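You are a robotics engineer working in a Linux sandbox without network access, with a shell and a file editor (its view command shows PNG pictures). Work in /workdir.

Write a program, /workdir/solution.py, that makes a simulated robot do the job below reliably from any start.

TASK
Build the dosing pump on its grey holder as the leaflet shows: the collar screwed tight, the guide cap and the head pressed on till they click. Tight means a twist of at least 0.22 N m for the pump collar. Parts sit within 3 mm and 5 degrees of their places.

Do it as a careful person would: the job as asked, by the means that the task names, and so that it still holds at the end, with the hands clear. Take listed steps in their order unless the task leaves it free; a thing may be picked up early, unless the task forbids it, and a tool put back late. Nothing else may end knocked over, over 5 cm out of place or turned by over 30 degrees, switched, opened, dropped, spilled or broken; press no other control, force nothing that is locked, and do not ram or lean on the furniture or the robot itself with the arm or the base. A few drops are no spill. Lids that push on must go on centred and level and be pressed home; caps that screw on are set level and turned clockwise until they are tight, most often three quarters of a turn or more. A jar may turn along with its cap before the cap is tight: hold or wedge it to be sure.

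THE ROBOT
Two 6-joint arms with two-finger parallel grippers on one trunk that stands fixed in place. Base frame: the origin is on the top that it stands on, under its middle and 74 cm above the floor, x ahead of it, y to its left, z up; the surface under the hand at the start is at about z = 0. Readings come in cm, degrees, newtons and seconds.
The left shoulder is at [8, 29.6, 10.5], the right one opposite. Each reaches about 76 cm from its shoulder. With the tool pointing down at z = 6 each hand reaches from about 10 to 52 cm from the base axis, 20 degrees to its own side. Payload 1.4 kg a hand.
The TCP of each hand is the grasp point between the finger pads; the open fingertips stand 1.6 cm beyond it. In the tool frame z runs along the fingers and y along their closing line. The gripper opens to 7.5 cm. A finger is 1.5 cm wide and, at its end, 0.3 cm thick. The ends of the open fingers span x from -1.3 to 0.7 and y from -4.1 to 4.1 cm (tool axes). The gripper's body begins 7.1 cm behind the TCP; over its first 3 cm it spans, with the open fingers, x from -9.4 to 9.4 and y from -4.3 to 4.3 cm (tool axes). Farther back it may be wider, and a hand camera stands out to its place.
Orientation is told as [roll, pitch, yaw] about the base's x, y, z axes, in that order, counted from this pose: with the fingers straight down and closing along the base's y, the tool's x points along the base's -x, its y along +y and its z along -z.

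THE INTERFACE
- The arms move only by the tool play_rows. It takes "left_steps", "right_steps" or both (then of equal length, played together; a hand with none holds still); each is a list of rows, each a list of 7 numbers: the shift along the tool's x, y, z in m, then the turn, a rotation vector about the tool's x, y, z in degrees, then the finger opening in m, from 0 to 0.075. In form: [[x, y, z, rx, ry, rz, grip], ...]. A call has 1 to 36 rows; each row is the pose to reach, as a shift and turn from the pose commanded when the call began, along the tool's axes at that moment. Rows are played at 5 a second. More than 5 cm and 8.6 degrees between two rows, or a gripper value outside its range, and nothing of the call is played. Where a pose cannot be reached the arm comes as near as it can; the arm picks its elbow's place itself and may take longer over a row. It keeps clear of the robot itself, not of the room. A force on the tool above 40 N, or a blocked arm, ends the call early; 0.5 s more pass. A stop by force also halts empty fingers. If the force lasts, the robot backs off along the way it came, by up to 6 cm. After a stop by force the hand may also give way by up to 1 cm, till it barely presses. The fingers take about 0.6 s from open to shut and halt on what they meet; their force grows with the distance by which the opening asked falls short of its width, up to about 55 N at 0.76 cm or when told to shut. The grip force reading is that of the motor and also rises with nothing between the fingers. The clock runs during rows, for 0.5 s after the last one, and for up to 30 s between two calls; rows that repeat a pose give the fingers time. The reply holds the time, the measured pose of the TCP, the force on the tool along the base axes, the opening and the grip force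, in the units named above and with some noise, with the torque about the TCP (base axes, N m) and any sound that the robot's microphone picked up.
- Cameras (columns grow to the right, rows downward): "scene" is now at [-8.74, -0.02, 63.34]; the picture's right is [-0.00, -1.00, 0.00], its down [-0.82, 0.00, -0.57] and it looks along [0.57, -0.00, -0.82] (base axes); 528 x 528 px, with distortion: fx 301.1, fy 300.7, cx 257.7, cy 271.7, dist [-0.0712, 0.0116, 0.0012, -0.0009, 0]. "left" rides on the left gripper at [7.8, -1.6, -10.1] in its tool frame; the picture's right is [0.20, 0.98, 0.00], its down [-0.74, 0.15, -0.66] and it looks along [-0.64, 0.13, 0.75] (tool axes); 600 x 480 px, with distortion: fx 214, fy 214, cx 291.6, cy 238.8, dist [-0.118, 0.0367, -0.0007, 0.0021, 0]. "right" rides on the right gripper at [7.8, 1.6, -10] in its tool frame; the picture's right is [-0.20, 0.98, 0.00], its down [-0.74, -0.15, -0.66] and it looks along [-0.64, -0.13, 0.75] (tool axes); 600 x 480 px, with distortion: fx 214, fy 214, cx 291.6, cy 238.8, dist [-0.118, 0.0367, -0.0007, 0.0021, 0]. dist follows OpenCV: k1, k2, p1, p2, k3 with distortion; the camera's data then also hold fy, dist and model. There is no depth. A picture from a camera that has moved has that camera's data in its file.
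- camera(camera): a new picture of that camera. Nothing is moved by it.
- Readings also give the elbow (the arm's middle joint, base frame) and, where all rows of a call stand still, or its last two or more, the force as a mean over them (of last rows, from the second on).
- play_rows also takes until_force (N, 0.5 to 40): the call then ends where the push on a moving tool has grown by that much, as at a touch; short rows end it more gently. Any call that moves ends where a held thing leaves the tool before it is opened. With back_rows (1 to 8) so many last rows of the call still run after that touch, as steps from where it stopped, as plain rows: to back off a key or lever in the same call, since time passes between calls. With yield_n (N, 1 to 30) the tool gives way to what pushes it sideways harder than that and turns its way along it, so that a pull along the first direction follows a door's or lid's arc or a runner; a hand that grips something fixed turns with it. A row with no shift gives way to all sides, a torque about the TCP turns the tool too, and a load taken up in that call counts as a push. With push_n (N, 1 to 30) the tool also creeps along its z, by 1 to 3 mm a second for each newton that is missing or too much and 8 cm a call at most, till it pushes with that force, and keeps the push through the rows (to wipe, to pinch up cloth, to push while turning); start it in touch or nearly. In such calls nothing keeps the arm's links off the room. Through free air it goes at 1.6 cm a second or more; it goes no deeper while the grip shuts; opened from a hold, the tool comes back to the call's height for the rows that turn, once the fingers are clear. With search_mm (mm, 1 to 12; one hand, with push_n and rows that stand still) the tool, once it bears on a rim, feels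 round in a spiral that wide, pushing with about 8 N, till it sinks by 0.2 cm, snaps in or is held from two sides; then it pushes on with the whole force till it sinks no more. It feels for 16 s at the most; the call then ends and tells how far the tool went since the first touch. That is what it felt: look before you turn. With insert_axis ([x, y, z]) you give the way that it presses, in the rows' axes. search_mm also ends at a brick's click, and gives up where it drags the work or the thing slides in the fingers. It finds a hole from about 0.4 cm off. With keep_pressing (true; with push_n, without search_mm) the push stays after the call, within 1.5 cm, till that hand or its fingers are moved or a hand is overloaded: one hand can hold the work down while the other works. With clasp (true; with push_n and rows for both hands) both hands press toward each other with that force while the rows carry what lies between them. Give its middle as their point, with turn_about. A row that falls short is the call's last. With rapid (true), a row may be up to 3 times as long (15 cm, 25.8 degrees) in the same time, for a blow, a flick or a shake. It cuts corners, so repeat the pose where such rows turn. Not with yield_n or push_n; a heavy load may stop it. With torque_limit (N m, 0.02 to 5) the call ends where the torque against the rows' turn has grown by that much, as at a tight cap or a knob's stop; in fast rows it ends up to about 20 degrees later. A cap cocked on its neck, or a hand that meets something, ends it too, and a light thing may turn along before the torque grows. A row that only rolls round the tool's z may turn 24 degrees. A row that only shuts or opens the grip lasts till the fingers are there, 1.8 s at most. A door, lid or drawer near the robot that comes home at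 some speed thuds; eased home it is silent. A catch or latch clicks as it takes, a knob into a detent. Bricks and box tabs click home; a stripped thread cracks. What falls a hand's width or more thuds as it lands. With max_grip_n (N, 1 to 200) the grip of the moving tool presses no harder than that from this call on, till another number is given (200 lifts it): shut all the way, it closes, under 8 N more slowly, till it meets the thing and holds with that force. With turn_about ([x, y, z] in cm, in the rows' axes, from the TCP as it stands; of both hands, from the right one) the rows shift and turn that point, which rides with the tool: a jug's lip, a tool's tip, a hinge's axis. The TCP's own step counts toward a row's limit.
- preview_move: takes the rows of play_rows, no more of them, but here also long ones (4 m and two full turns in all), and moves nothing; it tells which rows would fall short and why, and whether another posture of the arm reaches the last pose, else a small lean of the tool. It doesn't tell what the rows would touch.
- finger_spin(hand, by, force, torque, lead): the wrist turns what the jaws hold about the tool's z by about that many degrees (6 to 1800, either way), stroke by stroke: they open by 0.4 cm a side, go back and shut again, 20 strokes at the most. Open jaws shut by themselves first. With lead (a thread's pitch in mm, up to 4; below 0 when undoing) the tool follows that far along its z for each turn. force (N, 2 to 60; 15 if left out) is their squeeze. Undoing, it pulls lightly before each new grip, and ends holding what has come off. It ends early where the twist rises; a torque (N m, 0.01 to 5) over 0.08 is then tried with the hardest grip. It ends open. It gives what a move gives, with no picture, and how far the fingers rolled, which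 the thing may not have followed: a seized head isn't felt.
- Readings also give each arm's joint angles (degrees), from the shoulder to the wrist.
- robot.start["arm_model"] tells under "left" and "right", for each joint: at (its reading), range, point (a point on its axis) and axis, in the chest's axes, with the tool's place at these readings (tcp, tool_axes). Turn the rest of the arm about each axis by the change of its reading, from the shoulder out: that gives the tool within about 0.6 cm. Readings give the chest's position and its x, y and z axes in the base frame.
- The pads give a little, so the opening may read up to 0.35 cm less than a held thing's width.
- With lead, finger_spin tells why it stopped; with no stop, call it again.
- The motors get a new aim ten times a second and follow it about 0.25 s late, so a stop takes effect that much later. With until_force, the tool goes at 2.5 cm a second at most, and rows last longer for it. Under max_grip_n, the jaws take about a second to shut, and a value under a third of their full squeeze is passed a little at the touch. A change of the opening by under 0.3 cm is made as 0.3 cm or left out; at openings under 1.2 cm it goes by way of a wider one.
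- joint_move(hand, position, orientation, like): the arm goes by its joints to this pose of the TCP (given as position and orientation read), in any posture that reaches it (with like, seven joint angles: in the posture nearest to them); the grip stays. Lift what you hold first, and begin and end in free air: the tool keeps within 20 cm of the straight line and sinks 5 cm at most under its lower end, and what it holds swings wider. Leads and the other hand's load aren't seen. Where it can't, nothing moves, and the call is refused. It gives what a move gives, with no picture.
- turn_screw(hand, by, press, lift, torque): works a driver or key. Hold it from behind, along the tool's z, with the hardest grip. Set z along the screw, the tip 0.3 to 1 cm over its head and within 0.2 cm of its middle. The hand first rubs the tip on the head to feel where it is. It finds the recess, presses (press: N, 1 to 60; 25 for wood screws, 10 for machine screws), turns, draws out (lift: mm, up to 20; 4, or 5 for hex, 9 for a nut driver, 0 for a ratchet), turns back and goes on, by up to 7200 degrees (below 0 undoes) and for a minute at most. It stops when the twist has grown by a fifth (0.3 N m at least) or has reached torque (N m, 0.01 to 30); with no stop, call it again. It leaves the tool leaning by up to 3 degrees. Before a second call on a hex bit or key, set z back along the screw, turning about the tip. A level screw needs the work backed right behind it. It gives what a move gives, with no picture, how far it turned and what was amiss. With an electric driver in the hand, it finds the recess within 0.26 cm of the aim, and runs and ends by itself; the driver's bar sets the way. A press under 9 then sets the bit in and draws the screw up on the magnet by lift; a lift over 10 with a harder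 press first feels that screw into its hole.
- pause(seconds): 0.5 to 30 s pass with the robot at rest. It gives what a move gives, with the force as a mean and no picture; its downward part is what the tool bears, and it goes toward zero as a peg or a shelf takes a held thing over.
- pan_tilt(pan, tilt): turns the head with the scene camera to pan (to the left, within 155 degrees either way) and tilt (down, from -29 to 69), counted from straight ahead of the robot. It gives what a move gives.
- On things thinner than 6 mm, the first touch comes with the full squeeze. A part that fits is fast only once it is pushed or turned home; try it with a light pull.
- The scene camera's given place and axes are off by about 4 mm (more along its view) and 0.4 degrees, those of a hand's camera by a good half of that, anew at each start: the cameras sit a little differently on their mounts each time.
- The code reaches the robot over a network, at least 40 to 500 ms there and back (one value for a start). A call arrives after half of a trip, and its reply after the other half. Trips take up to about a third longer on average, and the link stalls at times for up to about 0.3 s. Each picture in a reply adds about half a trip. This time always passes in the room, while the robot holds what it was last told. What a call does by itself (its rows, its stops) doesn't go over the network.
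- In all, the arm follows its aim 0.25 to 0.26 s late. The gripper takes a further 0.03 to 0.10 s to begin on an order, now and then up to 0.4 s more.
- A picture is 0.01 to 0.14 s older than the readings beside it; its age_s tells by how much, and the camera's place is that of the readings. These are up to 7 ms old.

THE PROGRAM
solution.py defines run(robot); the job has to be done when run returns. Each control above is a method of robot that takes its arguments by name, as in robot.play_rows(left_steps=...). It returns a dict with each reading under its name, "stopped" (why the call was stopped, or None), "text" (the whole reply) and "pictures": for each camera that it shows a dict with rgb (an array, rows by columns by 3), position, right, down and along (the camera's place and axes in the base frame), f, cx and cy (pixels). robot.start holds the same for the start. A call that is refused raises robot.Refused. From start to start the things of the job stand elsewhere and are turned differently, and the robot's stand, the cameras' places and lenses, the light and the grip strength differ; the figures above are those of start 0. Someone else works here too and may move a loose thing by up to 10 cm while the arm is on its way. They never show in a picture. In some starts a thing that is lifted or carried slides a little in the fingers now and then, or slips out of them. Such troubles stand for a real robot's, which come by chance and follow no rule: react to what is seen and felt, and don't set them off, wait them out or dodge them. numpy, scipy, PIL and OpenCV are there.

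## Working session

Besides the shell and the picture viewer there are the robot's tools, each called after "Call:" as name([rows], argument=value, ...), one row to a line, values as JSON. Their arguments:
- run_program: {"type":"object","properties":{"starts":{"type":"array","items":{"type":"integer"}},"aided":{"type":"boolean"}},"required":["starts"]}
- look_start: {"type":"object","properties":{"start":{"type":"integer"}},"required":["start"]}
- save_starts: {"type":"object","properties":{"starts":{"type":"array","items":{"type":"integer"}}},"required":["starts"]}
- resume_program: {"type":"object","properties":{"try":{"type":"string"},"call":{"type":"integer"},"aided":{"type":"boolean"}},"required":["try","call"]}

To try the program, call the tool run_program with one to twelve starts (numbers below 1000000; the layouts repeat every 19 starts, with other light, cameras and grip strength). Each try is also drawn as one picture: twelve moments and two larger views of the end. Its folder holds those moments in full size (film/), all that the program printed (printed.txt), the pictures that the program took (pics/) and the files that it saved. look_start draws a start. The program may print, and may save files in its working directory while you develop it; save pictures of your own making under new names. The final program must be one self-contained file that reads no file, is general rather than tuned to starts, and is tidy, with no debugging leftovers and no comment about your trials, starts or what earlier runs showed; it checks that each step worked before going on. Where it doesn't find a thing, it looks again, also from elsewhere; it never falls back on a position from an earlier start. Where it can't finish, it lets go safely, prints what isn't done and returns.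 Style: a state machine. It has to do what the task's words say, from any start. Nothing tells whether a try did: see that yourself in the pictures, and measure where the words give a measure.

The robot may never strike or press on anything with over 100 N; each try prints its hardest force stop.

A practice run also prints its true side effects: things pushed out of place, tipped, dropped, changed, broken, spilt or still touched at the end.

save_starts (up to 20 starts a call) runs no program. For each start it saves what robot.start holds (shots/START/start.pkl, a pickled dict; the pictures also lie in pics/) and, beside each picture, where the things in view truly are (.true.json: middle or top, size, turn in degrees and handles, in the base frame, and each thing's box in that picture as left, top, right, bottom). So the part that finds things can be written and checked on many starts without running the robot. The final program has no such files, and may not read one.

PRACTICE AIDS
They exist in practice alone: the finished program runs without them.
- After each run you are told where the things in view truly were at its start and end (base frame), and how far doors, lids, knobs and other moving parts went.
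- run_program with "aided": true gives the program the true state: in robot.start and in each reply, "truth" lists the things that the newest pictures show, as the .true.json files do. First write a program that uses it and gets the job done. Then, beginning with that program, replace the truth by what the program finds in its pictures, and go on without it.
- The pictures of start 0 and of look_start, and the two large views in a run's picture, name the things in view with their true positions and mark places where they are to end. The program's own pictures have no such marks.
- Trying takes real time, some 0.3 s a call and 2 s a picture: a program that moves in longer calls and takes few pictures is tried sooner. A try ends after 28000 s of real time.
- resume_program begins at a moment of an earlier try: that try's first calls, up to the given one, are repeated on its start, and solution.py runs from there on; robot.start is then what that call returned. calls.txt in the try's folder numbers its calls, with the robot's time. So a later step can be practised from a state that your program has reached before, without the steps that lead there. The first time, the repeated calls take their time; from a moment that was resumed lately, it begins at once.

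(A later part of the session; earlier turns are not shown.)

```bash
cd /workdir; cat src/a_geom.py src/b_parts.py src/c_sight.py
```

```text
"""Build the dosing pump on its holder with two soft arms, guided by the cameras.

Lengths are in cm and angles in degrees unless a name says otherwise.
"""
import heapq
import itertools
from typing import NamedTuple

import cv2
import numpy as np
from scipy import ndimage
from scipy.optimize import least_squares
from scipy.spatial import ConvexHull, cKDTree
from scipy.spatial.transform import Rotation

# ---------------------------------------------------------------- geometry

UP = np.array([0.0, 0.0, 1.0])
TOOL_DOWN = np.diag([-1.0, 1.0, -1.0])


def turn(vector):
    """Rotation matrix of a rotation vector in radians."""
    return cv2.Rodrigues(np.asarray(vector, float))[0]


def turn_vector(matrix):
    return Rotation.from_matrix(matrix).as_rotvec()


def about_z(degrees):
    return turn(UP * np.radians(degrees))


def unit(v):
    return v / np.maximum(np.linalg.norm(v, axis=-1, keepdims=True), 1e-12)


def wrap(degrees):
    return (degrees + 180.0) % 360.0 - 180.0


def bearing(v):
    return np.degrees(np.arctan2(v[1], v[0]))


def squared_up(matrix):
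    u, _, vt = np.linalg.svd(matrix)
    return u @ vt


def tool_axes(roll, pitch, yaw):
    return Rotation.from_euler("xyz", [roll, pitch, yaw], degrees=True).as_matrix() @ TOOL_DOWN


def leaning(heading, lean):
    """Tool axes with a level closing line and the fingers raised by lean towards heading."""
    return tool_axes(0.0, -lean, heading)


class Pose:
    def __init__(self, p=(0, 0, 0), R=None):
        self.p = np.array(p, float)
        self.R = np.eye(3) if R is None else np.array(R, float)

    def __mul__(self, other):
        return Pose(self.R @ other.p + self.p, self.R @ other.R)

    def inverse(self):
        return Pose(-self.R.T @ self.p, self.R.T)

    def to_world(self, points):
        return np.asarray(points, float) @ self.R.T + self.p

    def to_local(self, points):
        return (np.asarray(points, float) - self.p) @ self.R

    def shifted(self, shift):
        return Pose(self.p + shift, self.R)

    def stepped(self, step):
        """Shifted by step[:3] and turned about its own origin by step[3:] (world axes, radians)."""
        return Pose(self.p + step[:3], turn(step[3:]) @ self.R)

    def step_to(self, other):
        return np.r_[other.p - self.p, turn_vector(other.R @ self.R.T)]

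    @property
    def tilt(self):
        return np.degrees(np.arccos(np.clip(self.R[2, 2], -1, 1)))

    @property
    def yaw(self):
        return bearing(self.R[:, 0])


# ---------------------------------------------------------------- solids

class Lathe:
    """A solid of revolution, given by its outline as (radius, height) pairs."""

    def __init__(self, paint, outline, frame=None):
        self.paint, self.frame = paint, frame or Pose()
        self.a = np.array(outline, float)
        self.b = np.roll(self.a, -1, axis=0)
        rise = self.b[:, 1] - self.a[:, 1]
        self.flat = np.abs(rise) < 1e-9
        self.slope = (self.b[:, 0] - self.a[:, 0]) / np.where(self.flat, 1.0, rise)
        self.base = self.a[:, 0] - self.slope * self.a[:, 1]
        self.real = self.a[:, 0] + self.b[:, 0] > 0

    def cast(self, eye, rays):
        """Distance along each ray to the solid, and the face that it meets."""
        dz = rays[:, 2:3]
        flat_sq = (rays[:, :2] ** 2).sum(1, keepdims=True)
        flat_dot = (rays[:, :2] @ eye[:2])[:, None]
        eye_sq = eye[:2] @ eye[:2]
        lo, hi = np.minimum(self.a, self.b), np.maximum(self.a, self.b)
        with np.errstate(all="ignore"):
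            t = (self.a[:, 1] - eye[2]) / dz
            r = np.sqrt(eye_sq + 2 * t * flat_dot + t * t * flat_sq)
            best = np.where(self.flat & (r >= lo[:, 0]) & (r <= hi[:, 0]) & (t > 0), t, np.inf)
            r_eye = self.base + self.slope * eye[2]
            qa = flat_sq - (self.slope * dz) ** 2
            qb = flat_dot - r_eye * self.slope * dz
            root = np.sqrt(qb * qb - qa * (eye_sq - r_eye ** 2))
            for t in ((-qb - root) / qa, (-qb + root) / qa):
                z = eye[2] + t * dz
                met = self.real & ~self.flat & (z >= lo[:, 1]) & (z <= hi[:, 1]) & (t > 0)
                best = np.where(met, np.minimum(t, best), best)
        return best.min(1), best.argmin(1)

    def edges(self, eye, spacing):
        """Points and tangents of its circles and of its contour as seen from eye."""
        points, tangents = [], []
        for r, z in self.a[self.a[:, 0] > 0]:
            angle = np.linspace(0, 2 * np.pi, max(12, int(2 * np.pi * r / spacing)), endpoint=False)
            c, s = np.cos(angle), np.sin(angle)
            points.append(np.c_[r * c, r * s, 0 * c + z])
            tangents.append(np.c_[-s, c, 0 * c])
        for i in np.flatnonzero(self.real & ~self.flat):
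            cosine = (self.base[i] + self.slope[i] * eye[2]) / max(np.hypot(*eye[:2]), 1e-6)
            count = int(np.linalg.norm(self.b[i] - self.a[i]) / spacing + 0.5)
            if abs(cosine) >= 1 or count == 0:
                continue
            r, z = (self.a[i] + np.outer((np.arange(count) + 0.5) / count, self.b[i] - self.a[i])).T
            for angle in np.arctan2(eye[1], eye[0]) + np.arccos(cosine) * np.array([-1, 1]):
                c, s = np.cos(angle), np.sin(angle)
                points.append(np.c_[r * c, r * s, z])
                tangents.append(np.tile(unit(np.array([self.slope[i] * c, self.slope[i] * s, 1])), (count, 1)))
        return np.vstack(points), np.vstack(tangents)


class Hull:
    """The convex solid around some corners."""

    def __init__(self, paint, corners):
        self.paint, self.frame = paint, Pose()
        self.corners = np.array(corners, float)
        hull = ConvexHull(self.corners)
        self.planes = np.unique(np.round(hull.equations, 9), axis=0)
        self.sides = [(np.intersect1d(hull.simplices[i], hull.simplices[j]), hull.equations[[i, j]])
                      for i, around in enumerate(hull.neighbors) for j in around if i < j]

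    def cast(self, eye, rays):
        facing = rays @ self.planes[:, :3].T
        with np.errstate(all="ignore"):
            t = -(self.planes[:, :3] @ eye + self.planes[:, 3]) / facing
        enter, leave = np.where(facing < 0, t, -np.inf), np.where(facing > 0, t, np.inf).min(1)
        first = enter.max(1)
        return np.where((first < leave) & (first > 0), first, np.inf), enter.argmax(1)

    def edges(self, eye, spacing):
        points, tangents = [np.zeros((0, 3))], [np.zeros((0, 3))]
        for ends, planes in self.sides:
            if np.prod(planes @ np.r_[eye, 1.0]) < 0:
                a, b = self.corners[ends]
                count = int(np.linalg.norm(b - a) / spacing + 0.7)
                points.append(a + np.outer((np.arange(count) + 0.5) / max(count, 1), b - a))
                tangents.append(np.tile(unit(b - a), (count, 1)))
        return np.vstack(points), np.vstack(tangents)


class Ball:
    def __init__(self, paint, radius):
        self.paint, self.radius, self.frame = paint, radius, Pose(UP * radius)

    def cast(self, eye, rays):
        along = -rays @ eye
        gap = self.radius ** 2 - (eye @ eye - along ** 2)
        t = along - np.sqrt(np.maximum(gap, 0))
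        return np.where((gap > 0) & (t > 0), t, np.inf), np.zeros(len(rays), int)

    def edges(self, eye, spacing):
        e = unit(eye)
        u = unit(np.cross(e, [0.3, 0.5, 0.8]))
        v = np.cross(e, u)
        share = self.radius / np.linalg.norm(eye)
        angle = np.linspace(0, 2 * np.pi, 28, endpoint=False)[:, None]
        ring = u * np.cos(angle) + v * np.sin(angle)
        return self.radius * (e * share + ring * np.sqrt(1 - share ** 2)), np.cross(e, ring)


def rod(paint, start, end, radius):
    start, end = np.array(start, float), np.array(end, float)
    length = np.linalg.norm(end - start)
    axes = Rotation.align_vectors([end - start], [UP])[0].as_matrix()
    return Lathe(paint, [(0, 0), (radius, 0), (radius, length), (0, length)], Pose(start, axes))


def ring(paint, inner, outer, low, high):
    return Lathe(paint, [(inner, low), (outer, low), (outer, high), (inner, high)])


def block(paint, low, high):
    return Hull(paint, list(itertools.product(*zip(low, high))))


# ---------------------------------------------------------------- the parts

RIM = 7.9

SHAPES = {
    "holder": [
        block("wood", (-4.5, -5.0, 0.0), (4.5, 5.0, 1.06)),
        Lathe("grey", [(1.9, 1.1), (2.48, 1.1), (2.48, RIM - 0.08), (2.4, RIM), (2.0, RIM), (1.9, RIM - 0.12)]),
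    ] + [rod("steel", (x, y, 1.1), (x, y, 1.16), 0.36) for x in (-3.5, 3.5) for y in (-4.0, 4.0)],
    "tray": [block("wood", (-6.2, -3.5, 0.0), (6.2, 3.5, 0.62))],
    "bar": [block("wood", (1.55, -3.0, 0.62), (3.55, 3.0, 1.66))],
    "gasket": [Lathe("black", [(1.86, 0), (2.45, 0), (2.45, 0.38), (1.94, 0.38), (1.86, 0.3)])],
    "barrel": [Lathe("white", [(0, 0), (1.65, 0), (1.8, 0.2), (1.8, 6.52), (2.45, 6.52), (2.45, 6.85), (1.76, 6.85),
                               (1.76, 8.36), (1.63, 8.36), (1.58, 8.2), (1.58, 1.0), (0, 1.0)])],
    "ball": [Ball("steel", 0.78)],
    "cage": [Lathe("red", [(0.46, 0), (1.4, 0), (1.48, 1.8), (0.46, 1.8)])],
    "spring": [Lathe("steel", [(0, 0), (1.25, 0), (1.25, 2.95), (0, 2.95)])],
    "piston": [
        Lathe("black", [(0, 0.22), (1.5, 0.22), (1.5, 1.0), (0, 1.0)]),
        Lathe("white", [(0, 1.0), (1.45, 1.0), (1.45, 1.28), (0.65, 1.28), (0.65, 7.45), (0.55, 7.58), (0, 7.58)]),
    ],
    "collar": [Lathe("blue", [(2.6, 0), (2.84, 0), (2.84, 1.95), (2.72, 2.1), (1.87, 2.1), (1.87, 2.0), (2.6, 2.0)])],
    "cap": [Lathe("red", [(1.8, 0), (2.1, 0), (2.1, 1.06), (2.0, 1.17), (1.09, 1.17), (1.09, 1.98), (0.74, 1.98),
                          (0.74, 1.0), (1.8, 1.0)])],
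    "head": [
        Lathe("blue", [(0, 0), (1.34, 0), (1.34, 1.78), (1.98, 1.78), (1.98, 2.57), (1.72, 2.9), (0, 2.9)]),
        rod("blue", (1.8, 0, 2.2), (6.1, 0, 2.2), 0.42),
        rod("blue", (6.05, 0, 2.25), (6.6, 0, 1.25), 0.38),
    ],
}

# Cuts across a finger, in the tool frame: z, x of its far edge, x of its near edge, thickness.
FINGER = [(1.68, -0.25, 0.45, 0.16), (1.28, -0.6, 0.67, 0.26), (-1.12, -2.37, 0.68, 0.68), (-4.52, -5.1, 0.69, 2.1),
          (-6.22, -5.1, 0.68, 2.3)]


def finger_solids(opening):
    solids = []
    for side, cuts in itertools.product((-1, 1), (FINGER[:3], FINGER[2:])):
        solids.append(Hull("hand", [(x, side * (opening / 2 + y), z) for z, far, near, thickness in cuts
                                    for x in (far, near) for y in (0, thickness)]))
    return solids


# ---------------------------------------------------------------- pictures

PAINTS = ("wood", "grey", "black", "white", "steel", "red", "blue", "hand")
NOTHING = -1


def ramp(x, low, high):
    return np.clip((x - low) / (high - low), 0.0, 1.0)


def sample(image, uv):
    uv = np.asarray(uv, np.float32)
    flat = uv.reshape(-1, 2)
    width = 1024
    padded = np.resize(flat, (-(-len(flat) // width) * width, 2)).reshape(-1, width, 2)
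    got = cv2.remap(image, padded, None, cv2.INTER_LINEAR, borderMode=cv2.BORDER_REPLICATE)
    return got.reshape((-1,) + image.shape[2:])[:len(flat)].reshape(uv.shape[:-1] + image.shape[2:])


def paint_match(paint, colour):
    """How well colours (1, 1, 1 is the table's) fit a paint, from 0 to 1."""
    r, g, b = colour[..., 0], colour[..., 1], colour[..., 2]
    light = (r + g + b) / 3
    warm, rosy = (r - b) / (light + 0.05), (r - g) / (light + 0.05)
    if paint == "red":
        return ramp(rosy, 0.6, 1.1) * ramp((g - b) / (light + 0.05), 0.3, 0.15)
    if paint == "blue":
        return ramp(-warm, 0.35, 0.7)
    if paint == "wood":
        return ramp(warm, 0.25, 0.55) * ramp((g - b) / (light + 0.05), 0.06, 0.16)
    plain = ramp(np.abs(warm), 0.5, 0.25)
    if paint == "black":
        return ramp(light, 0.6, 0.35) * ramp(np.abs(r - b), 0.25, 0.12)
    if paint in ("grey", "hand"):
        return plain * ramp(light, 1.35, 1.1)
    if paint == "white":
        return plain * ramp(light, 0.5, 0.8)
    return np.ones_like(light)


class View:
    """One picture with its lens, its colours scaled by the table's, and its camera's pose."""

    def __init__(self, picture, table_points):
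        self.f = np.array([picture["f"], picture.get("fy", picture["f"])])
        self.centre = np.array([picture["cx"], picture["cy"]])
        self.dist = np.array(picture.get("dist", np.zeros(5)), float)
        axes = np.column_stack([picture["right"], picture["down"], picture["along"]])
        self.stated = self.pose = Pose(picture["position"], squared_up(axes))
        rgb = cv2.GaussianBlur(np.asarray(picture["rgb"], np.float32), (0, 0), 0.6)
        self.size = np.array(rgb.shape[1::-1])
        self.hidden = np.zeros(rgb.shape[:2], np.float32)
        self.colour = rgb / self._table_colour(rgb, table_points)

    def _table_colour(self, rgb, table_points):
        uv = self.project(table_points)
        seen = sample(rgb, uv[self.shows(uv)]) if self.shows(uv).sum() > 30 else rgb[::8, ::8].reshape(-1, 3)
        light = seen.mean(1)
        plain = seen[(np.ptp(seen, axis=1) < 0.25 * light) & (light > 0.6 * np.percentile(light, 75))]
        return np.median(plain if len(plain) else seen, axis=0).astype(np.float32)

    def project(self, points):
        c = self.pose.to_local(points)
        x, y = np.moveaxis(c[..., :2] / np.maximum(c[..., 2:], 1e-3), -1, 0)
        r2 = np.minimum(x * x + y * y, 9.0)
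        k1, k2, p1, p2, k3 = self.dist
        gain = 1 + r2 * (k1 + r2 * (k2 + r2 * k3))
        u = x * gain + 2 * p1 * x * y + p2 * (r2 + 2 * x * x)
        v = y * gain + p1 * (r2 + 2 * y * y) + 2 * p2 * x * y
        return np.where(c[..., 2:] > 0.5, np.stack([u, v], -1) * self.f + self.centre, -1e4)

    def rays(self, uv):
        lens = np.array([[self.f[0], 0, self.centre[0]], [0, self.f[1], self.centre[1]], [0, 0, 1]])
        xy = cv2.undistortPointsIter(np.asarray(uv, float).reshape(-1, 1, 2), lens, self.dist, None, None,
                                     (cv2.TERM_CRITERIA_COUNT, 20, 0)).reshape(-1, 2)
        return unit(np.c_[xy, np.ones(len(xy))]) @ self.pose.R.T

    def shows(self, uv, margin=3):
        inside = ((uv >= margin) & (uv < self.size - 1 - margin)).all(-1)
        return inside & (sample(self.hidden, uv) < 0.5)


class Body:
    traced = True

    def __init__(self, name, pose, solids=None):
        self.name, self.pose, self.solids = name, pose, solids or SHAPES[name]


class Fingers:
    """The fingers that ride with a hand camera; they only hide things."""

    name, traced = "fingers", False

    def __init__(self, view, mount, opening):
        self.view, self.offset, self.solids = view, mount.inverse(), finger_solids(opening)

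    @property
    def pose(self):
        return self.view.pose * self.offset


def cast(bodies, eye, rays):
    """For each ray the distance, body index, paint index and face of what it meets first."""
    far = np.full(len(rays), np.inf)
    who, paint, face = (np.full(len(rays), NOTHING) for _ in range(3))
    for i, body in enumerate(bodies):
        for j, solid in enumerate(body.solids):
            frame = body.pose * solid.frame
            t, side = solid.cast(frame.to_local(eye), rays @ frame.R)
            nearer = t < far
            far[nearer], who[nearer], paint[nearer] = t[nearer], i, PAINTS.index(solid.paint)
            face[nearer] = 100 * j + side[nearer]
    return far, who, paint, face


class Outline:
    """The visible contour points of bodies in a view, with the paints on their two sides."""

    def __init__(self, view, bodies, spacing=3.0):
        eye = view.pose.p
        points, tangents, owner, solid_of = [], [], [], []
        for i, body in enumerate(bodies):
            for j, solid in enumerate(body.solids if body.traced else ()):
                frame = body.pose * solid.frame
                step = spacing * np.linalg.norm(frame.p - eye) / view.f[0]
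                p, t = solid.edges(frame.to_local(eye), step)
                points.append(frame.to_world(p))
                tangents.append(t @ frame.R.T)
                owner.append(np.full(len(p), i))
                solid_of.append(np.full(len(p), j))
        self.points, self.owner, self.solid = np.vstack(points), np.concatenate(owner), np.concatenate(solid_of)
        tangents = np.vstack(tangents)
        self.uv = view.project(self.points)
        along = unit(view.project(self.points + 0.01 * tangents) - self.uv)
        self.normal = np.c_[along[:, 1], -along[:, 0]]
        self.across = unit(np.cross(tangents, self.points - eye))
        flip = ((view.project(self.points + 0.01 * self.across) - self.uv) * self.normal).sum(1) < 0
        self.across[flip] *= -1
        self.keep(view.shows(self.uv))
        self._sort_sides(view, bodies)

    def keep(self, mask):
        for name, value in vars(self).items():
            setattr(self, name, value[mask])

    def _sort_sides(self, view, bodies):
        """Drop hidden points and mere creases; turn the normals to point away from the owner."""
        eye = view.pose.p
        reach = np.linalg.norm(self.points - eye, axis=1)

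        def beside(pixels):
            return cast(bodies, eye, unit(self.points - eye + self.across * (pixels * reach / view.f[0])[:, None]))

        a, b = beside(-0.01), beside(0.01)
        gap_a, gap_b = np.minimum(a[0] - reach, 99), np.minimum(b[0] - reach, 99)
        own_a = (a[1] == self.owner) & (np.abs(gap_a) < 0.35)
        own_b = (b[1] == self.owner) & (np.abs(gap_b) < 0.35)
        swap = own_b & ~(own_a & (a[3] // 100 == self.solid))
        self.normal[swap] *= -1
        self.across[swap] *= -1
        self.inner, self.outer = np.where(swap, b[2], a[2]), np.where(swap, a[2], b[2])
        solid_inside = np.where(swap, b[3], a[3]) // 100
        gap_outside = np.where(swap, gap_a, gap_b)
        contour = (gap_outside > 0.6) | ((self.inner != self.outer) & (gap_outside > -0.35))
        clear = (beside(-1.5)[2] == self.inner) & (beside(1.5)[2] == self.outer)
        self.keep((own_a | own_b) & (solid_inside == self.solid) & contour & clear)

    def plausibility(self, inside, outside):
        """How well colours on the two sides of candidate edges (points by candidates) fit the paints."""
        score = np.ones(inside.shape[:2], np.float32)
        brighter = inside.mean(-1) - outside.mean(-1)
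        for inner, outer in set(zip(self.inner, self.outer)):
            rows = (self.inner == inner) & (self.outer == outer)
            paint, behind = PAINTS[inner], PAINTS[outer] if outer != NOTHING else None
            s = paint_match(paint, inside[rows])
            if behind is not None:
                s = s * paint_match(behind, outside[rows])
            if paint == behind:
                s = s * 0.6 * ramp(brighter[rows], 0.0, 0.05)
            elif paint in ("wood", "red", "blue"):
                s = s * (1 - paint_match(paint, outside[rows]))
            elif paint in ("black", "hand"):
                s = s * ramp(-brighter[rows], 0.0, 0.1)
            elif paint == "grey" and behind is None:
                s = s * 0.6 * ramp(-brighter[rows], 0.0, 0.1)
            elif paint == "white":
                s = s * (0.25 + 0.75 * ramp(brighter[rows], 0.0, 0.05))
            score[rows] = s
        return score

    def measure(self, view, span):
        """Offset along each normal to the likeliest edge within span pixels, and its weight."""
        offsets = np.arange(-span - 2.5, span + 2.6, 0.5)
        line = self.uv[:, None] + offsets[:, None] * self.normal[:, None]
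        side = self.normal[:, None, ::-1] * [1, -1]
        colour = sum(sample(view.colour, line + k * side) for k in (-1, 0, 1)) / 3
        slope = np.linalg.norm(colour[:, 5:-3] - colour[:, 3:-5], axis=-1)
        left, mid, right = slope[:, :-2], slope[:, 1:-1], slope[:, 2:]
        places = offsets[5:-5]
        score = self.plausibility(colour[:, 1:-9], colour[:, 9:-1]) * mid / (mid + 0.08)
        score *= (mid >= left) & (mid > right) & (mid > 0.025)
        score *= sample(view.hidden, line[:, 5:-5]) < 0.5
        best = (score * np.exp(-0.5 * (places / (span + 0.5)) ** 2)).argmax(1)
        rows = np.arange(len(best))
        l, m, r = left[rows, best], mid[rows, best], right[rows, best]
        return places[best] + 0.25 * (l - r) / np.minimum(l - 2 * m + r, -1e-6), score[rows, best]

    def best_shift(self, view, span):
        """The shift in the picture, up to span pixels, at which the whole outline fits best."""
        best = np.zeros(2)
        for reach, step in ((span, 2.0), (2.0, 1.0)):
            ticks = np.arange(-reach, reach + 0.1, step)
            shifts = best + np.array(list(itertools.product(ticks, ticks)))
            uv = self.uv[:, None] + shifts
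            inside = sample(view.colour, uv - 2 * self.normal[:, None])
            outside = sample(view.colour, uv + 2 * self.normal[:, None])
            contrast = np.linalg.norm(inside - outside, axis=-1)
            score = (self.plausibility(inside, outside) * contrast / (contrast + 0.2)).mean(0)
            best = shifts[(score * (1 - 0.1 * (shifts ** 2).sum(1) / span ** 2)).argmax()]
        return best


class Prior:
    """A belief about a pose, alone or relative to another item's, with its spread in given axes."""

    def __init__(self, item, pose, shift, twist, axes=None, parent=None):
        self.item, self.pose, self.parent = item, pose, parent
        self.axes = np.eye(3) if axes is None else axes
        self.weights = 1 / np.r_[np.broadcast_to(shift, 3), np.radians(np.broadcast_to(twist, 3))]

    def rows(self, slot):
        base = self.parent.pose if self.parent else Pose()
        weigh = self.weights[:, None] * np.kron(np.eye(2), (base.R @ self.axes).T)
        jacobian = np.zeros((6, 6 * len(slot)))
        jacobian[:, slot[self.item]] = weigh
        if self.parent in slot:
            carry = np.eye(6)
            carry[:3, 3:] = np.cross(np.eye(3), self.item.pose.p - base.p).T
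            jacobian[:, slot[self.parent]] = -weigh @ carry
        return jacobian, weigh @ self.item.pose.step_to(base * self.pose)


def fit(views, bodies, priors, spans=(6, 4, 2.5, 2), shifts=None):
    """Move the views and bodies that have priors until the outlines lie on the pictures' edges.

    shifts gives first guesses, as pixels for (view, body). Returns for each (view, body) the
    share of its outline that was found and how many points that outline has.
    """
    items = list(dict.fromkeys(prior.item for prior in priors))
    slot = {item: slice(6 * i, 6 * i + 6) for i, item in enumerate(items)}
    support = {}
    for span in ((0,) if shifts else ()) + tuple(spans):
        marks = []
        for view in views:
            o = Outline(view, bodies)
            if not len(o.uv):
                continue
            if span:
                offset, weight = o.measure(view, span)
            else:
                guess = np.array([shifts.get((view, bodies[i]), (np.nan, np.nan)) for i in o.owner])
                offset, weight = np.nan_to_num((guess * o.normal).sum(1)), np.isfinite(guess[:, 0]) * 0.2
            local = np.zeros_like(o.points)
            for i, body in enumerate(bodies):
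                local[o.owner == i] = body.pose.to_local(o.points[o.owner == i])
            marks.append((view, o, local, o.uv + offset[:, None] * o.normal, weight))
        for _ in range(4):
            blocks = [prior.rows(slot) for prior in priors]
            for view, o, local, goal, weight in marks:
                for i, body in enumerate(bodies):
                    mine = o.owner == i
                    if not mine.any():
                        support[view, body] = (0.0, 0)
                        continue
                    points = body.pose.to_world(local[mine])
                    uv = view.project(points)
                    miss = ((goal[mine] - uv) * o.normal[mine]).sum(1)
                    moved = view.project(points[:, None] + 1e-3 * np.eye(3)) - uv[:, None]
                    pull = (moved * o.normal[mine, None]).sum(-1) * 1e3
                    jacobian = np.zeros((len(points), 6 * len(items)))
                    for item, sign in ((body, 1), (view, -1)):
                        if item in slot:
                            jacobian[:, slot[item]] = sign * np.c_[pull, np.cross(points - item.pose.p, pull)]
                    scale = 0.3 * span if span else 50.0
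                    root = np.sqrt(weight[mine] / (1 + (miss / scale) ** 2)) / 0.8
                    blocks.append((jacobian * root[:, None], miss * root))
                    support[view, body] = (np.mean((np.abs(miss) < 1.0) & (weight[mine] > 0.12)), int(mine.sum()))
            jacobian, miss = np.vstack([b[0] for b in blocks]), np.concatenate([b[1] for b in blocks])
            step = np.linalg.solve(jacobian.T @ jacobian, jacobian.T @ miss)
            for item in items:
                item.pose = item.pose.stepped(step[slot[item]])
    return support
```

```bash
cd /workdir; cat src/d_find.py src/e_arms.py src/f_bench.py
```

```text
# ---------------------------------------------------------------- finding things

def evidence_maps(view):
    """For each paint a map of how much a pixel stands out from the table in that paint."""
    if not hasattr(view, "evidence"):
        colour = view.colour
        light = colour.mean(-1)
        small = np.clip(light[::4, ::4] * 100, 0, 255).astype(np.uint8)
        ground = cv2.medianBlur(small, 31 if view.pose.p[2] < 45 else 13).astype(np.float32) / 100
        ratio = light / np.maximum(cv2.resize(ground, tuple(view.size)), 0.2)
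        maps = {paint: paint_match(paint, colour) for paint in ("red", "blue", "wood")}
        plain = ramp(np.ptp(colour, axis=-1) / (light + 0.05), 0.4, 0.2)
        ripple = cv2.GaussianBlur(np.abs(ratio - cv2.GaussianBlur(ratio, (0, 0), 1.6)), (0, 0), 1.0)
        maps["white"] = ramp(ratio, 1.02, 1.14) * plain
        maps["black"] = ramp(ratio, 0.7, 0.45) * ramp(np.ptp(colour, axis=-1), 0.2, 0.1)
        maps["grey"] = ramp(ratio, 1.05, 0.9) * plain
        maps["steel"] = ramp(ripple, 0.012, 0.045) * (1 - cv2.dilate(np.maximum(maps["red"], maps["blue"]), None))
        maps["table"] = ramp(np.abs(ratio - 0.93), 0.35, 0.2) * plain
        view.evidence = {paint: image.astype(np.float32) for paint, image in maps.items()}
    return view.evidence


def extent(solids):
    """Radius and height of the upright cylinder around some solids."""
    points = np.vstack([s.frame.to_world(s.edges(np.array([70.0, 50.0, 9.0]), 0.5)[0]) for s in solids])
    return np.hypot(points[:, 0], points[:, 1]).max(), points[:, 2].max()


def pattern(solids, elevation, blur):
    """Spots on and around a shape's silhouette, as cm across and up from its foot, and their paints."""
    radius, height = extent(solids)
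    step = max(0.12, np.sqrt(radius * (height + radius)) / 14)
    rim = blur + max(2 * step, 0.4)
    s, c = np.sin(np.radians(elevation)), np.cos(np.radians(elevation))
    u, v = np.meshgrid(np.arange(-radius - rim, radius + rim, step),
                       np.arange(-radius * s - rim, height * c + radius * s + rim, step))
    eye = 500.0 * np.array([-c, 0, s])
    spots = np.stack([v * s, u, v * c], -1).reshape(-1, 3)
    paint = cast([Body("", Pose(), solids)], eye, unit(spots - eye))[2].reshape(u.shape)
    away = ndimage.distance_transform_edt(paint == NOTHING) * step
    used = (away == 0) | ((away > blur) & (away <= rim))
    return np.c_[u[used], v[used]], paint[used]


def match_upright(view, solids, feet):
    """How well the picture shows the shape standing at each of the given foot points, 0 to 1."""
    maps = evidence_maps(view)
    sight = unit(feet + UP * extent(solids)[1] / 2 - view.pose.p)
    side = unit(np.cross(UP, sight))
    axes = np.stack([side, np.cross(sight, side)], 1)
    band = np.round(np.degrees(np.arcsin(-sight[:, 2])) / 10) * 10
    score = np.zeros(len(feet))
    for elevation in np.unique(band):
        rows = np.flatnonzero(band == elevation)
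        pixel = np.median(np.linalg.norm(feet[rows] - view.pose.p, axis=1)) / view.f[0]
        spots, paints = pattern(solids, elevation, 2.0 * pixel)
        uv = view.project(feet[rows, None] + spots @ axes[rows])
        seen = view.shows(uv).astype(np.float32)

        def mean(paint, columns):
            weight = seen[:, columns]
            return (sample(maps[paint], uv[:, columns]) * weight).sum(1) / (weight.sum(1) + 0.1 * columns.sum())

        around = paints == NOTHING
        own = [i for i in np.unique(paints) if i != NOTHING]
        fits = [np.maximum(mean(PAINTS[i], paints == i) - mean(PAINTS[i], around), 0) for i in own]
        score[rows] = np.prod(fits, axis=0) ** (1 / len(own)) * (0.4 + 0.6 * mean("table", around))
    return score


def search_upright(view, solids, low, high, z=0.0, count=4):
    """The best places, as (score, foot point), for the shape within a rectangle of the table."""
    maps = evidence_maps(view)
    radius, height = extent(solids)
    step = float(np.clip(radius / 4, 0.25, 0.5))
    x, y = np.meshgrid(np.arange(low[0], high[0], step), np.arange(low[1], high[1], step))
    feet = np.stack([x, y, 0 * x + z], -1)
    top = solids[0].frame.to_world(solids[0].edges(np.array([70.0, 50.0, 9.0]), radius)[0])
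    uv = view.project(feet[:, :, None] + top * [0.8, 0.8, 1.0])
    hint = (sample(maps[solids[0].paint], uv) * view.shows(uv)).mean(-1)
    likely = hint > 0.2
    score = np.zeros(x.shape)
    if likely.any():
        score[likely] = match_upright(view, solids, feet[likely])
    peaks = (score == ndimage.maximum_filter(score, int(2.5 / step))) & (score > 0.05)
    return sorted(zip(score[peaks], feet[peaks]), key=lambda found: -found[0])[:count]


# ---------------------------------------------------------------- the arms

TABLE_POINTS = np.array(list(itertools.product(np.arange(10, 50, 1.5), np.arange(-32, 30, 1.5), [0.0])))


class Setback(Exception):
    """A step did not go as planned."""


class Link:
    """The robot and its newest readings."""

    def __init__(self, robot):
        self.robot, self.reading = robot, robot.start

    def call(self, control, **arguments):
        try:
            reply = getattr(self.robot, control)(**arguments)
        except self.robot.Refused as refusal:
            raise Setback(f"{control} was refused: {refusal}") from refusal
        if "left_position" in reply:
            self.reading = reply
        return reply

    def view(self, camera):
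        return View(self.call("camera", camera=camera)["pictures"][camera], TABLE_POINTS)


class Chain:
    """The joints of one arm as the robot's own model gives them."""

    def __init__(self, model, chest):
        self.used = [i for i, (low, high) in enumerate(model["range"]) if high > low]
        self.zero, self.range = (np.array(model[key])[self.used] for key in ("at", "range"))
        self.points = np.array(model["point"])[self.used] + chest
        self.axes = unit(np.array(model["axis"])[self.used])
        self.end = Pose(np.add(model["tcp"], chest), squared_up(np.transpose(model["tool_axes"])))

    def frames(self, q):
        """The tool's pose, and a point and the axis of each joint."""
        link, points, axes = Pose(), [], []
        for angle, point, axis in zip(np.radians(q - self.zero), self.points, self.axes):
            points.append(link.to_world(point))
            axes.append(link.R @ axis)
            rotation = turn(axis * angle)
            link = link * Pose(point - rotation @ point, rotation)
        return link * self.end, np.array(points), np.array(axes)

    def tool(self, q):
        return self.frames(q)[0]

    def jacobian(self, q):
        tool, points, axes = self.frames(q)
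        return tool, np.vstack([np.cross(axes, tool.p - points).T, axes.T])

    def solve(self, pose, seed=None):
        """Joint angles that give the pose, whatever their ranges; None if there are none."""
        if seed is None:
            swing = bearing(pose.p - self.points[0]) - bearing(self.end.p - self.points[0])
            seed = self.zero + np.eye(6)[0] * self.axes[0, 2] * wrap(swing)
        q, weights = np.array(seed, float), np.array([1, 1, 1, 20, 20, 20.0])
        for _ in range(25):
            tool, jacobian = self.jacobian(q)
            miss, jacobian = tool.step_to(pose) * weights, jacobian * weights[:, None]
            if np.linalg.norm(miss) < 2e-3:
                return q
            step = np.linalg.solve(jacobian.T @ jacobian + 0.5 * np.eye(6), jacobian.T @ miss)
            q += np.degrees(step * min(1, 0.5 / np.abs(step).max()))
        return None


def eased(count):
    """Shares of a way, for so many rows, that begin and end gently."""
    t = np.arange(1, count + 1) / count
    return (t + t * t * (3 - 2 * t)) / 2


class Arm:
    """One arm with its camera. Poses are true ones, as far as pictures have corrected the readings."""

    FRICTION = np.array([0.33, 1.1, 0.9, 0.9, 0.45, 0.55])
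    STIFFNESS = np.array([80.0, 80.0, 80.0, 10.0, 10.0, 10.0])
    WIDEST = 7.5

    def __init__(self, link, hand):
        self.link, self.hand = link, hand
        start = link.reading
        self.chain = Chain(start["arm_model"][hand], start["chest position"])
        self.offsets, self.base_shift, self.drift = np.zeros(6), np.zeros(3), np.zeros(6)
        self.lead_up, self.lead_down = self.FRICTION.copy(), -self.FRICTION
        self.command, self.grip = self.read_pose, self.opening
        self.mount = self.command.inverse() * View(start["pictures"][hand], TABLE_POINTS).stated

    @property
    def read_pose(self):
        return Pose(self.link.reading[f"{self.hand}_position"], tool_axes(*self.link.reading[f"{self.hand}_orientation"]))

    @property
    def opening(self):
        return self.link.reading[f"{self.hand}_opening"]

    @property
    def q(self):
        return self.chain.solve(self.read_pose, np.array(self.link.reading[f"{self.hand}_joint angles"])[self.chain.used])

    @property
    def pose(self):
        return self.pose_at(self.q)

    def pose_at(self, q):
        return self.chain.tool(q + self.offsets).shifted(self.base_shift).stepped(self.drift)

    def joints_for(self, pose, seed=None, margin=2.5):
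        """The joint readings at a pose, or None if it is out of reach."""
        q = self.chain.solve(pose.stepped(-self.drift).shifted(-self.base_shift), seed)
        if q is None:
            return None
        q -= self.offsets
        return q if (np.abs(q - self.chain.range.mean(1)) < np.ptp(self.chain.range, axis=1) / 2 - margin).all() else None

    def heading_to(self, point):
        return bearing(point - self.chain.points[0])

    def look(self):
        view = self.link.view(self.hand)
        view.joints, view.pose = self.q, self.pose * self.mount
        view.fingers = Fingers(view, self.mount, self.opening)
        return view

    def trust(self, view):
        """Take over where a fitted picture says that the hand is."""
        self.drift = np.zeros(6)
        self.drift = self.pose_at(view.joints).step_to(view.pose * self.mount.inverse())

    def calibrate(self, views, landmark):
        """Find the joints' offsets from pictures that were fitted to a landmark."""
        def misses(x):
            self.offsets, self.base_shift = x[:6], x[6:]
            rows = [x / np.r_[np.full(6, 3.0), 0.5, 0.5, 0.15]]
            for view in views:
                error = self.pose_at(view.joints) * self.mount * view.pose.inverse()
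                rows += [(error.to_world(landmark) - landmark) / 0.12, np.degrees(turn_vector(error.R)) / 0.35]
            return np.concatenate(rows)

        self.drift = np.zeros(6)
        return np.abs(misses(least_squares(misses, np.zeros(9), loss="soft_l1", diff_step=1e-3, x_scale=1.0).x)).max()

    def command_with(self, control, **arguments):
        """Run a control that leaves the command wherever the tool has come to be."""
        reply = self.link.call(control, **arguments)
        self.command = self.read_pose
        return reply

    def play(self, aims, **options):
        """Play rows through the aims, which are poses as the robot reads them."""
        for first in range(0, len(aims), 36):
            chunk = aims[first:first + 36]
            steps = [self.command.inverse() * aim for aim in chunk]
            rows = [np.r_[s.p / 100, np.degrees(turn_vector(s.R)), self.grip / 100].tolist() for s in steps]
            reply = self.command_with("play_rows", **{f"{self.hand}_steps": rows}, **options)
            if reply["stopped"] or "out of reach" in reply["text"]:
                break
            self.command = chunk[-1]
        return reply

    def follow(self, path, hold=2, load=None, **options):
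        """Move through joint readings, each command leading its joint by what friction takes.

        load is a force, in newtons, that the tool is to put on what it touches at the end.
        """
        here, way, aims = self.q, np.zeros(6), []
        lag = np.clip(self.chain.solve(self.command, here) - here, -1.7 * self.FRICTION, 1.7 * self.FRICTION)
        stuck = np.where(np.abs(path[-1] - here) < 0.8, lag, 0)
        up, down = np.maximum(self.lead_up, stuck), np.minimum(self.lead_down, stuck)
        for q in path:
            moved = np.abs(q - here) > 0.1
            way, here = np.where(moved, np.sign(q - here), way), np.where(moved, q, here)
            aims.append(here + np.select([way > 0, way < 0], [up, down], 0.5 * lag))
        if load is not None:
            aims.append(aims[-1] + np.degrees(self.chain.jacobian(here)[1][:3].T @ load / 100 / self.STIFFNESS))
        reply = self.play(self._spaced(aims) + [self.chain.tool(aims[-1])] * hold, **options)
        if load is None and not options and not reply["stopped"]:
            self._learn(way, aims[-1] - self.q)
        return reply

    def _spaced(self, aims):
        poses, last = [], self.chain.solve(self.command, self.q)
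        for q in aims:
            step = self.chain.tool(last).step_to(self.chain.tool(q))
            count = int(max(np.linalg.norm(step[:3]) / 4.6, np.degrees(np.linalg.norm(step[3:])) / 8.0)) + 1
            poses += [self.chain.tool(last + (q - last) * (i + 1) / count) for i in range(count)]
            last = q
        return poses

    def _learn(self, way, lag):
        usual = np.clip(lag * way, 0.2 * self.FRICTION, 2 * self.FRICTION) * way
        self.lead_up += np.where(way > 0, 0.5 * (usual - self.lead_up), 0)
        self.lead_down += np.where(way < 0, 0.5 * (usual - self.lead_down), 0)

    def line(self, goal, pace):
        """Joint readings along the straight way to a pose, pace cm apart."""
        start, q, path = self.pose, self.q, []
        step = start.step_to(goal)
        length = max(np.linalg.norm(step[:3]), np.degrees(np.linalg.norm(step[3:])) / 4)
        for share in eased(int(length / pace) + 2):
            q = self.joints_for(start.stepped(step * share), q, margin=1.2)
            if q is None:
                raise Setback(f"the {self.hand} hand cannot reach {np.round(goal.p)}")
            path.append(q)
        return path

    def slide(self, goal, pace=1.5, **options):
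        return self.follow(self.line(goal, pace), **options)

    def nudge(self, point, goal, axes, joints, **options):
        """Bring a point of the tool frame to a goal, along some base axes and by some joints alone."""
        q, here = self.q, self.pose.to_world(point)
        _, pivots, directions = self.chain.frames(q + self.offsets)
        levers = np.cross(directions, here - pivots).T[np.ix_(axes, joints)]
        step = np.zeros(6)
        step[joints] = np.degrees(np.linalg.pinv(levers) @ (goal - here)[axes])
        return self.follow([q + step * share for share in eased(int(np.abs(step).max() / 0.5) + 1)], **options)

    def trim(self, point, goal):
        """Take out what friction has left of a sideways miss, with the wrist, whose levers are short."""
        for _ in range(4):
            if np.linalg.norm((self.pose.to_world(point) - goal)[:2]) > 0.055:
                self.nudge(point, goal, [0, 1], [3, 4, 5])

    def set_grip(self, opening, force=None):
        self.grip = float(np.clip(opening, 0.0, self.WIDEST))
        return self.play([self.command] * 2, **({"max_grip_n": force} if force else {}))


# ---------------------------------------------------------------- the bench and ways across it

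# Cuts across a finger up to its heel, and the gripper's body with its camera, in the tool frame.
FINGER_ROOM = np.array(FINGER[:4] + [(-6.0, -9.2, 0.9, 2.3), (-7.1, -9.4, 0.9, 2.3)])[::-1]
LINK_RADIUS = 4.5
BODY_POINTS = np.array(list(itertools.product(np.linspace(-9.4, 9.4, 11), np.linspace(-4.3, 4.3, 6), (-7.1, -10, -13))))


def hand_points(opening):
    points = []
    for z in np.linspace(1.6, -7.1, 12):
        far, near, thickness = (np.interp(z, FINGER_ROOM[:, 0], FINGER_ROOM[:, i]) for i in (1, 2, 3))
        across = np.linspace(far, near, int(near - far) + 2)
        points += [(x, side * (opening / 2 + y), z) for x in across for side in (-1, 1) for y in (0, thickness)]
    return np.vstack([points, BODY_POINTS])


def surface_points(body):
    """Points all over a body, in its own frame."""
    return np.vstack([s.frame.to_world(s.edges(np.array([70.0, 50.0, 9.0]), 1.2)[0]) for s in body.solids])


class Post:
    """An upright obstacle: a rectangle with rounded corners, from the table up to a height."""

    def __init__(self, centre, top, radius=0.0, half=(0.0, 0.0), yaw=0.0):
        self.frame, self.top = Pose(np.r_[centre[:2], 0.0], about_z(yaw)), top
        self.radius, self.half = radius, np.array(half)

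    def distance(self, points):
        local = self.frame.to_local(points)
        out = np.abs(local[..., :2]) - self.half
        side = np.linalg.norm(np.maximum(out, 0), axis=-1) + np.minimum(out.max(-1), 0) - self.radius
        above = local[..., 2] - self.top
        return np.where((side > 0) & (above > 0), np.hypot(side, above), np.maximum(side, above))


class Wall:
    """A leaning sheet, given by a point of its foot and the way that it faces."""

    def __init__(self, foot, facing):
        self.foot, self.facing = foot, facing

    def distance(self, points):
        return (points - self.foot) @ self.facing


def link_points(arm, q):
    """Points along the middle of an arm's links."""
    joints = arm.chain.frames(q)[1]
    return np.vstack([np.linspace(a, b, 6) for a, b in zip(joints[1:], joints[2:])])


class OtherArm:
    """An arm that stands still, as an obstacle."""

    def __init__(self, arm, q):
        self.hand = cKDTree(arm.pose_at(q).to_world(hand_points(arm.opening)))
        self.links = cKDTree(link_points(arm, q))

    def distance(self, points):
        return np.minimum(self.hand.query(points)[0] - 1.0, self.links.query(points)[0] - LINK_RADIUS)


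def posts_of(body):
    """Posts that enclose a body, one for each of its solids."""
    posts = []
    for solid in body.solids:
        frame = body.pose * solid.frame
        if isinstance(solid, Hull):
            low, high = solid.corners.min(0), solid.corners.max(0)
            posts.append(Post(frame.to_world((low + high) / 2), frame.p[2] + high[2], 0, (high - low)[:2] / 2, frame.yaw))
        elif isinstance(solid, Ball):
            posts.append(Post(frame.p, frame.p[2] + solid.radius, solid.radius))
        else:
            radius, length = solid.a.max(0)
            a, b = frame.to_world([UP * solid.a[:, 1].min(), UP * length])
            top = max(a[2], b[2]) + radius * np.sin(np.radians(frame.tilt))
            posts.append(Post((a + b) / 2, top, radius, (np.linalg.norm((b - a)[:2]) / 2, 0), bearing(b - a)))
    return posts


class Bench:
    """What stands where."""

    def __init__(self):
        self.holder = self.tray = None
        self.built, self.loose = [], {}
        self.others = [Post((0, 0), 70.0, 3.0), Post((0, 0), 3.0, 6.0)]

    @property
    def fixed(self):
        return [body for body in (self.holder, self.tray) if body] + self.built

    def obstacles(self, without=None):
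        bodies = self.fixed + [body for body in self.loose.values() if body is not without]
        if self.tray:
            bodies.append(Body("bar", self.tray.pose))
        return [post for body in bodies for post in posts_of(body)] + self.others


def clearance(points, obstacles):
    return min((obstacle.distance(points).min() for obstacle in obstacles), default=np.inf)


def sweep(arm, start, end):
    """Joint readings along the direct way between two postures."""
    step = arm.pose_at(start).step_to(arm.pose_at(end))
    rows = max(np.linalg.norm(step[:3]) / 3.0, np.degrees(np.linalg.norm(step[3:])) / 5.5, np.abs(end - start).max() / 7)
    return [start + (end - start) * share for share in eased(int(rows) + 2)]


def raised(arm, pose, height):
    """The posture above a pose at some height, leaning the tool as far as that takes."""
    heading = bearing(-pose.R[:, 0])
    spot = np.r_[pose.p[:2], max(height, pose.p[2])]
    radial = arm.heading_to(spot)
    for axes in [pose.R] + [leaning(h, lean) for h in (heading, radial) for lean in (20, 28, 36, 44)]:
        q = arm.joints_for(Pose(spot, axes), margin=4.0)
        if q is not None:
            return q
    return None


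def route(arm, goal, points, obstacles):
    """The simplest way to a pose on which the given points of the tool frame keep clear."""
    end = arm.joints_for(goal)
    if end is None:
        raise Setback(f"the {arm.hand} hand cannot reach {np.round(goal.p)}")

    def room(path):
        cloud = np.array([arm.pose_at(q).to_world(points) for q in path])
        links = np.array([link_points(arm, q) for q in path])
        return min(clearance(cloud, obstacles), cloud[..., 2].min(), clearance(links, obstacles) - LINK_RADIUS)

    wanted = min(2.5, 0.8 * room([arm.q, end]))
    ways = []
    for height in (0, 12, 16, 20, 24):
        up, over = raised(arm, arm.pose, height), raised(arm, goal, height)
        for stops in ([up], [over], [up, over]) if height else ([],):
            if all(q is not None for q in stops):
                stops = [arm.q] + stops + [end]
                path = [q for a, b in zip(stops, stops[1:]) if np.abs(b - a).max() > 0.5 for q in sweep(arm, a, b)]
                path = path or [end]
                ways.append((room(path), path))
                if ways[-1][0] >= wanted:
                    return path
    return max(ways, key=lambda way: way[0])[1]
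```

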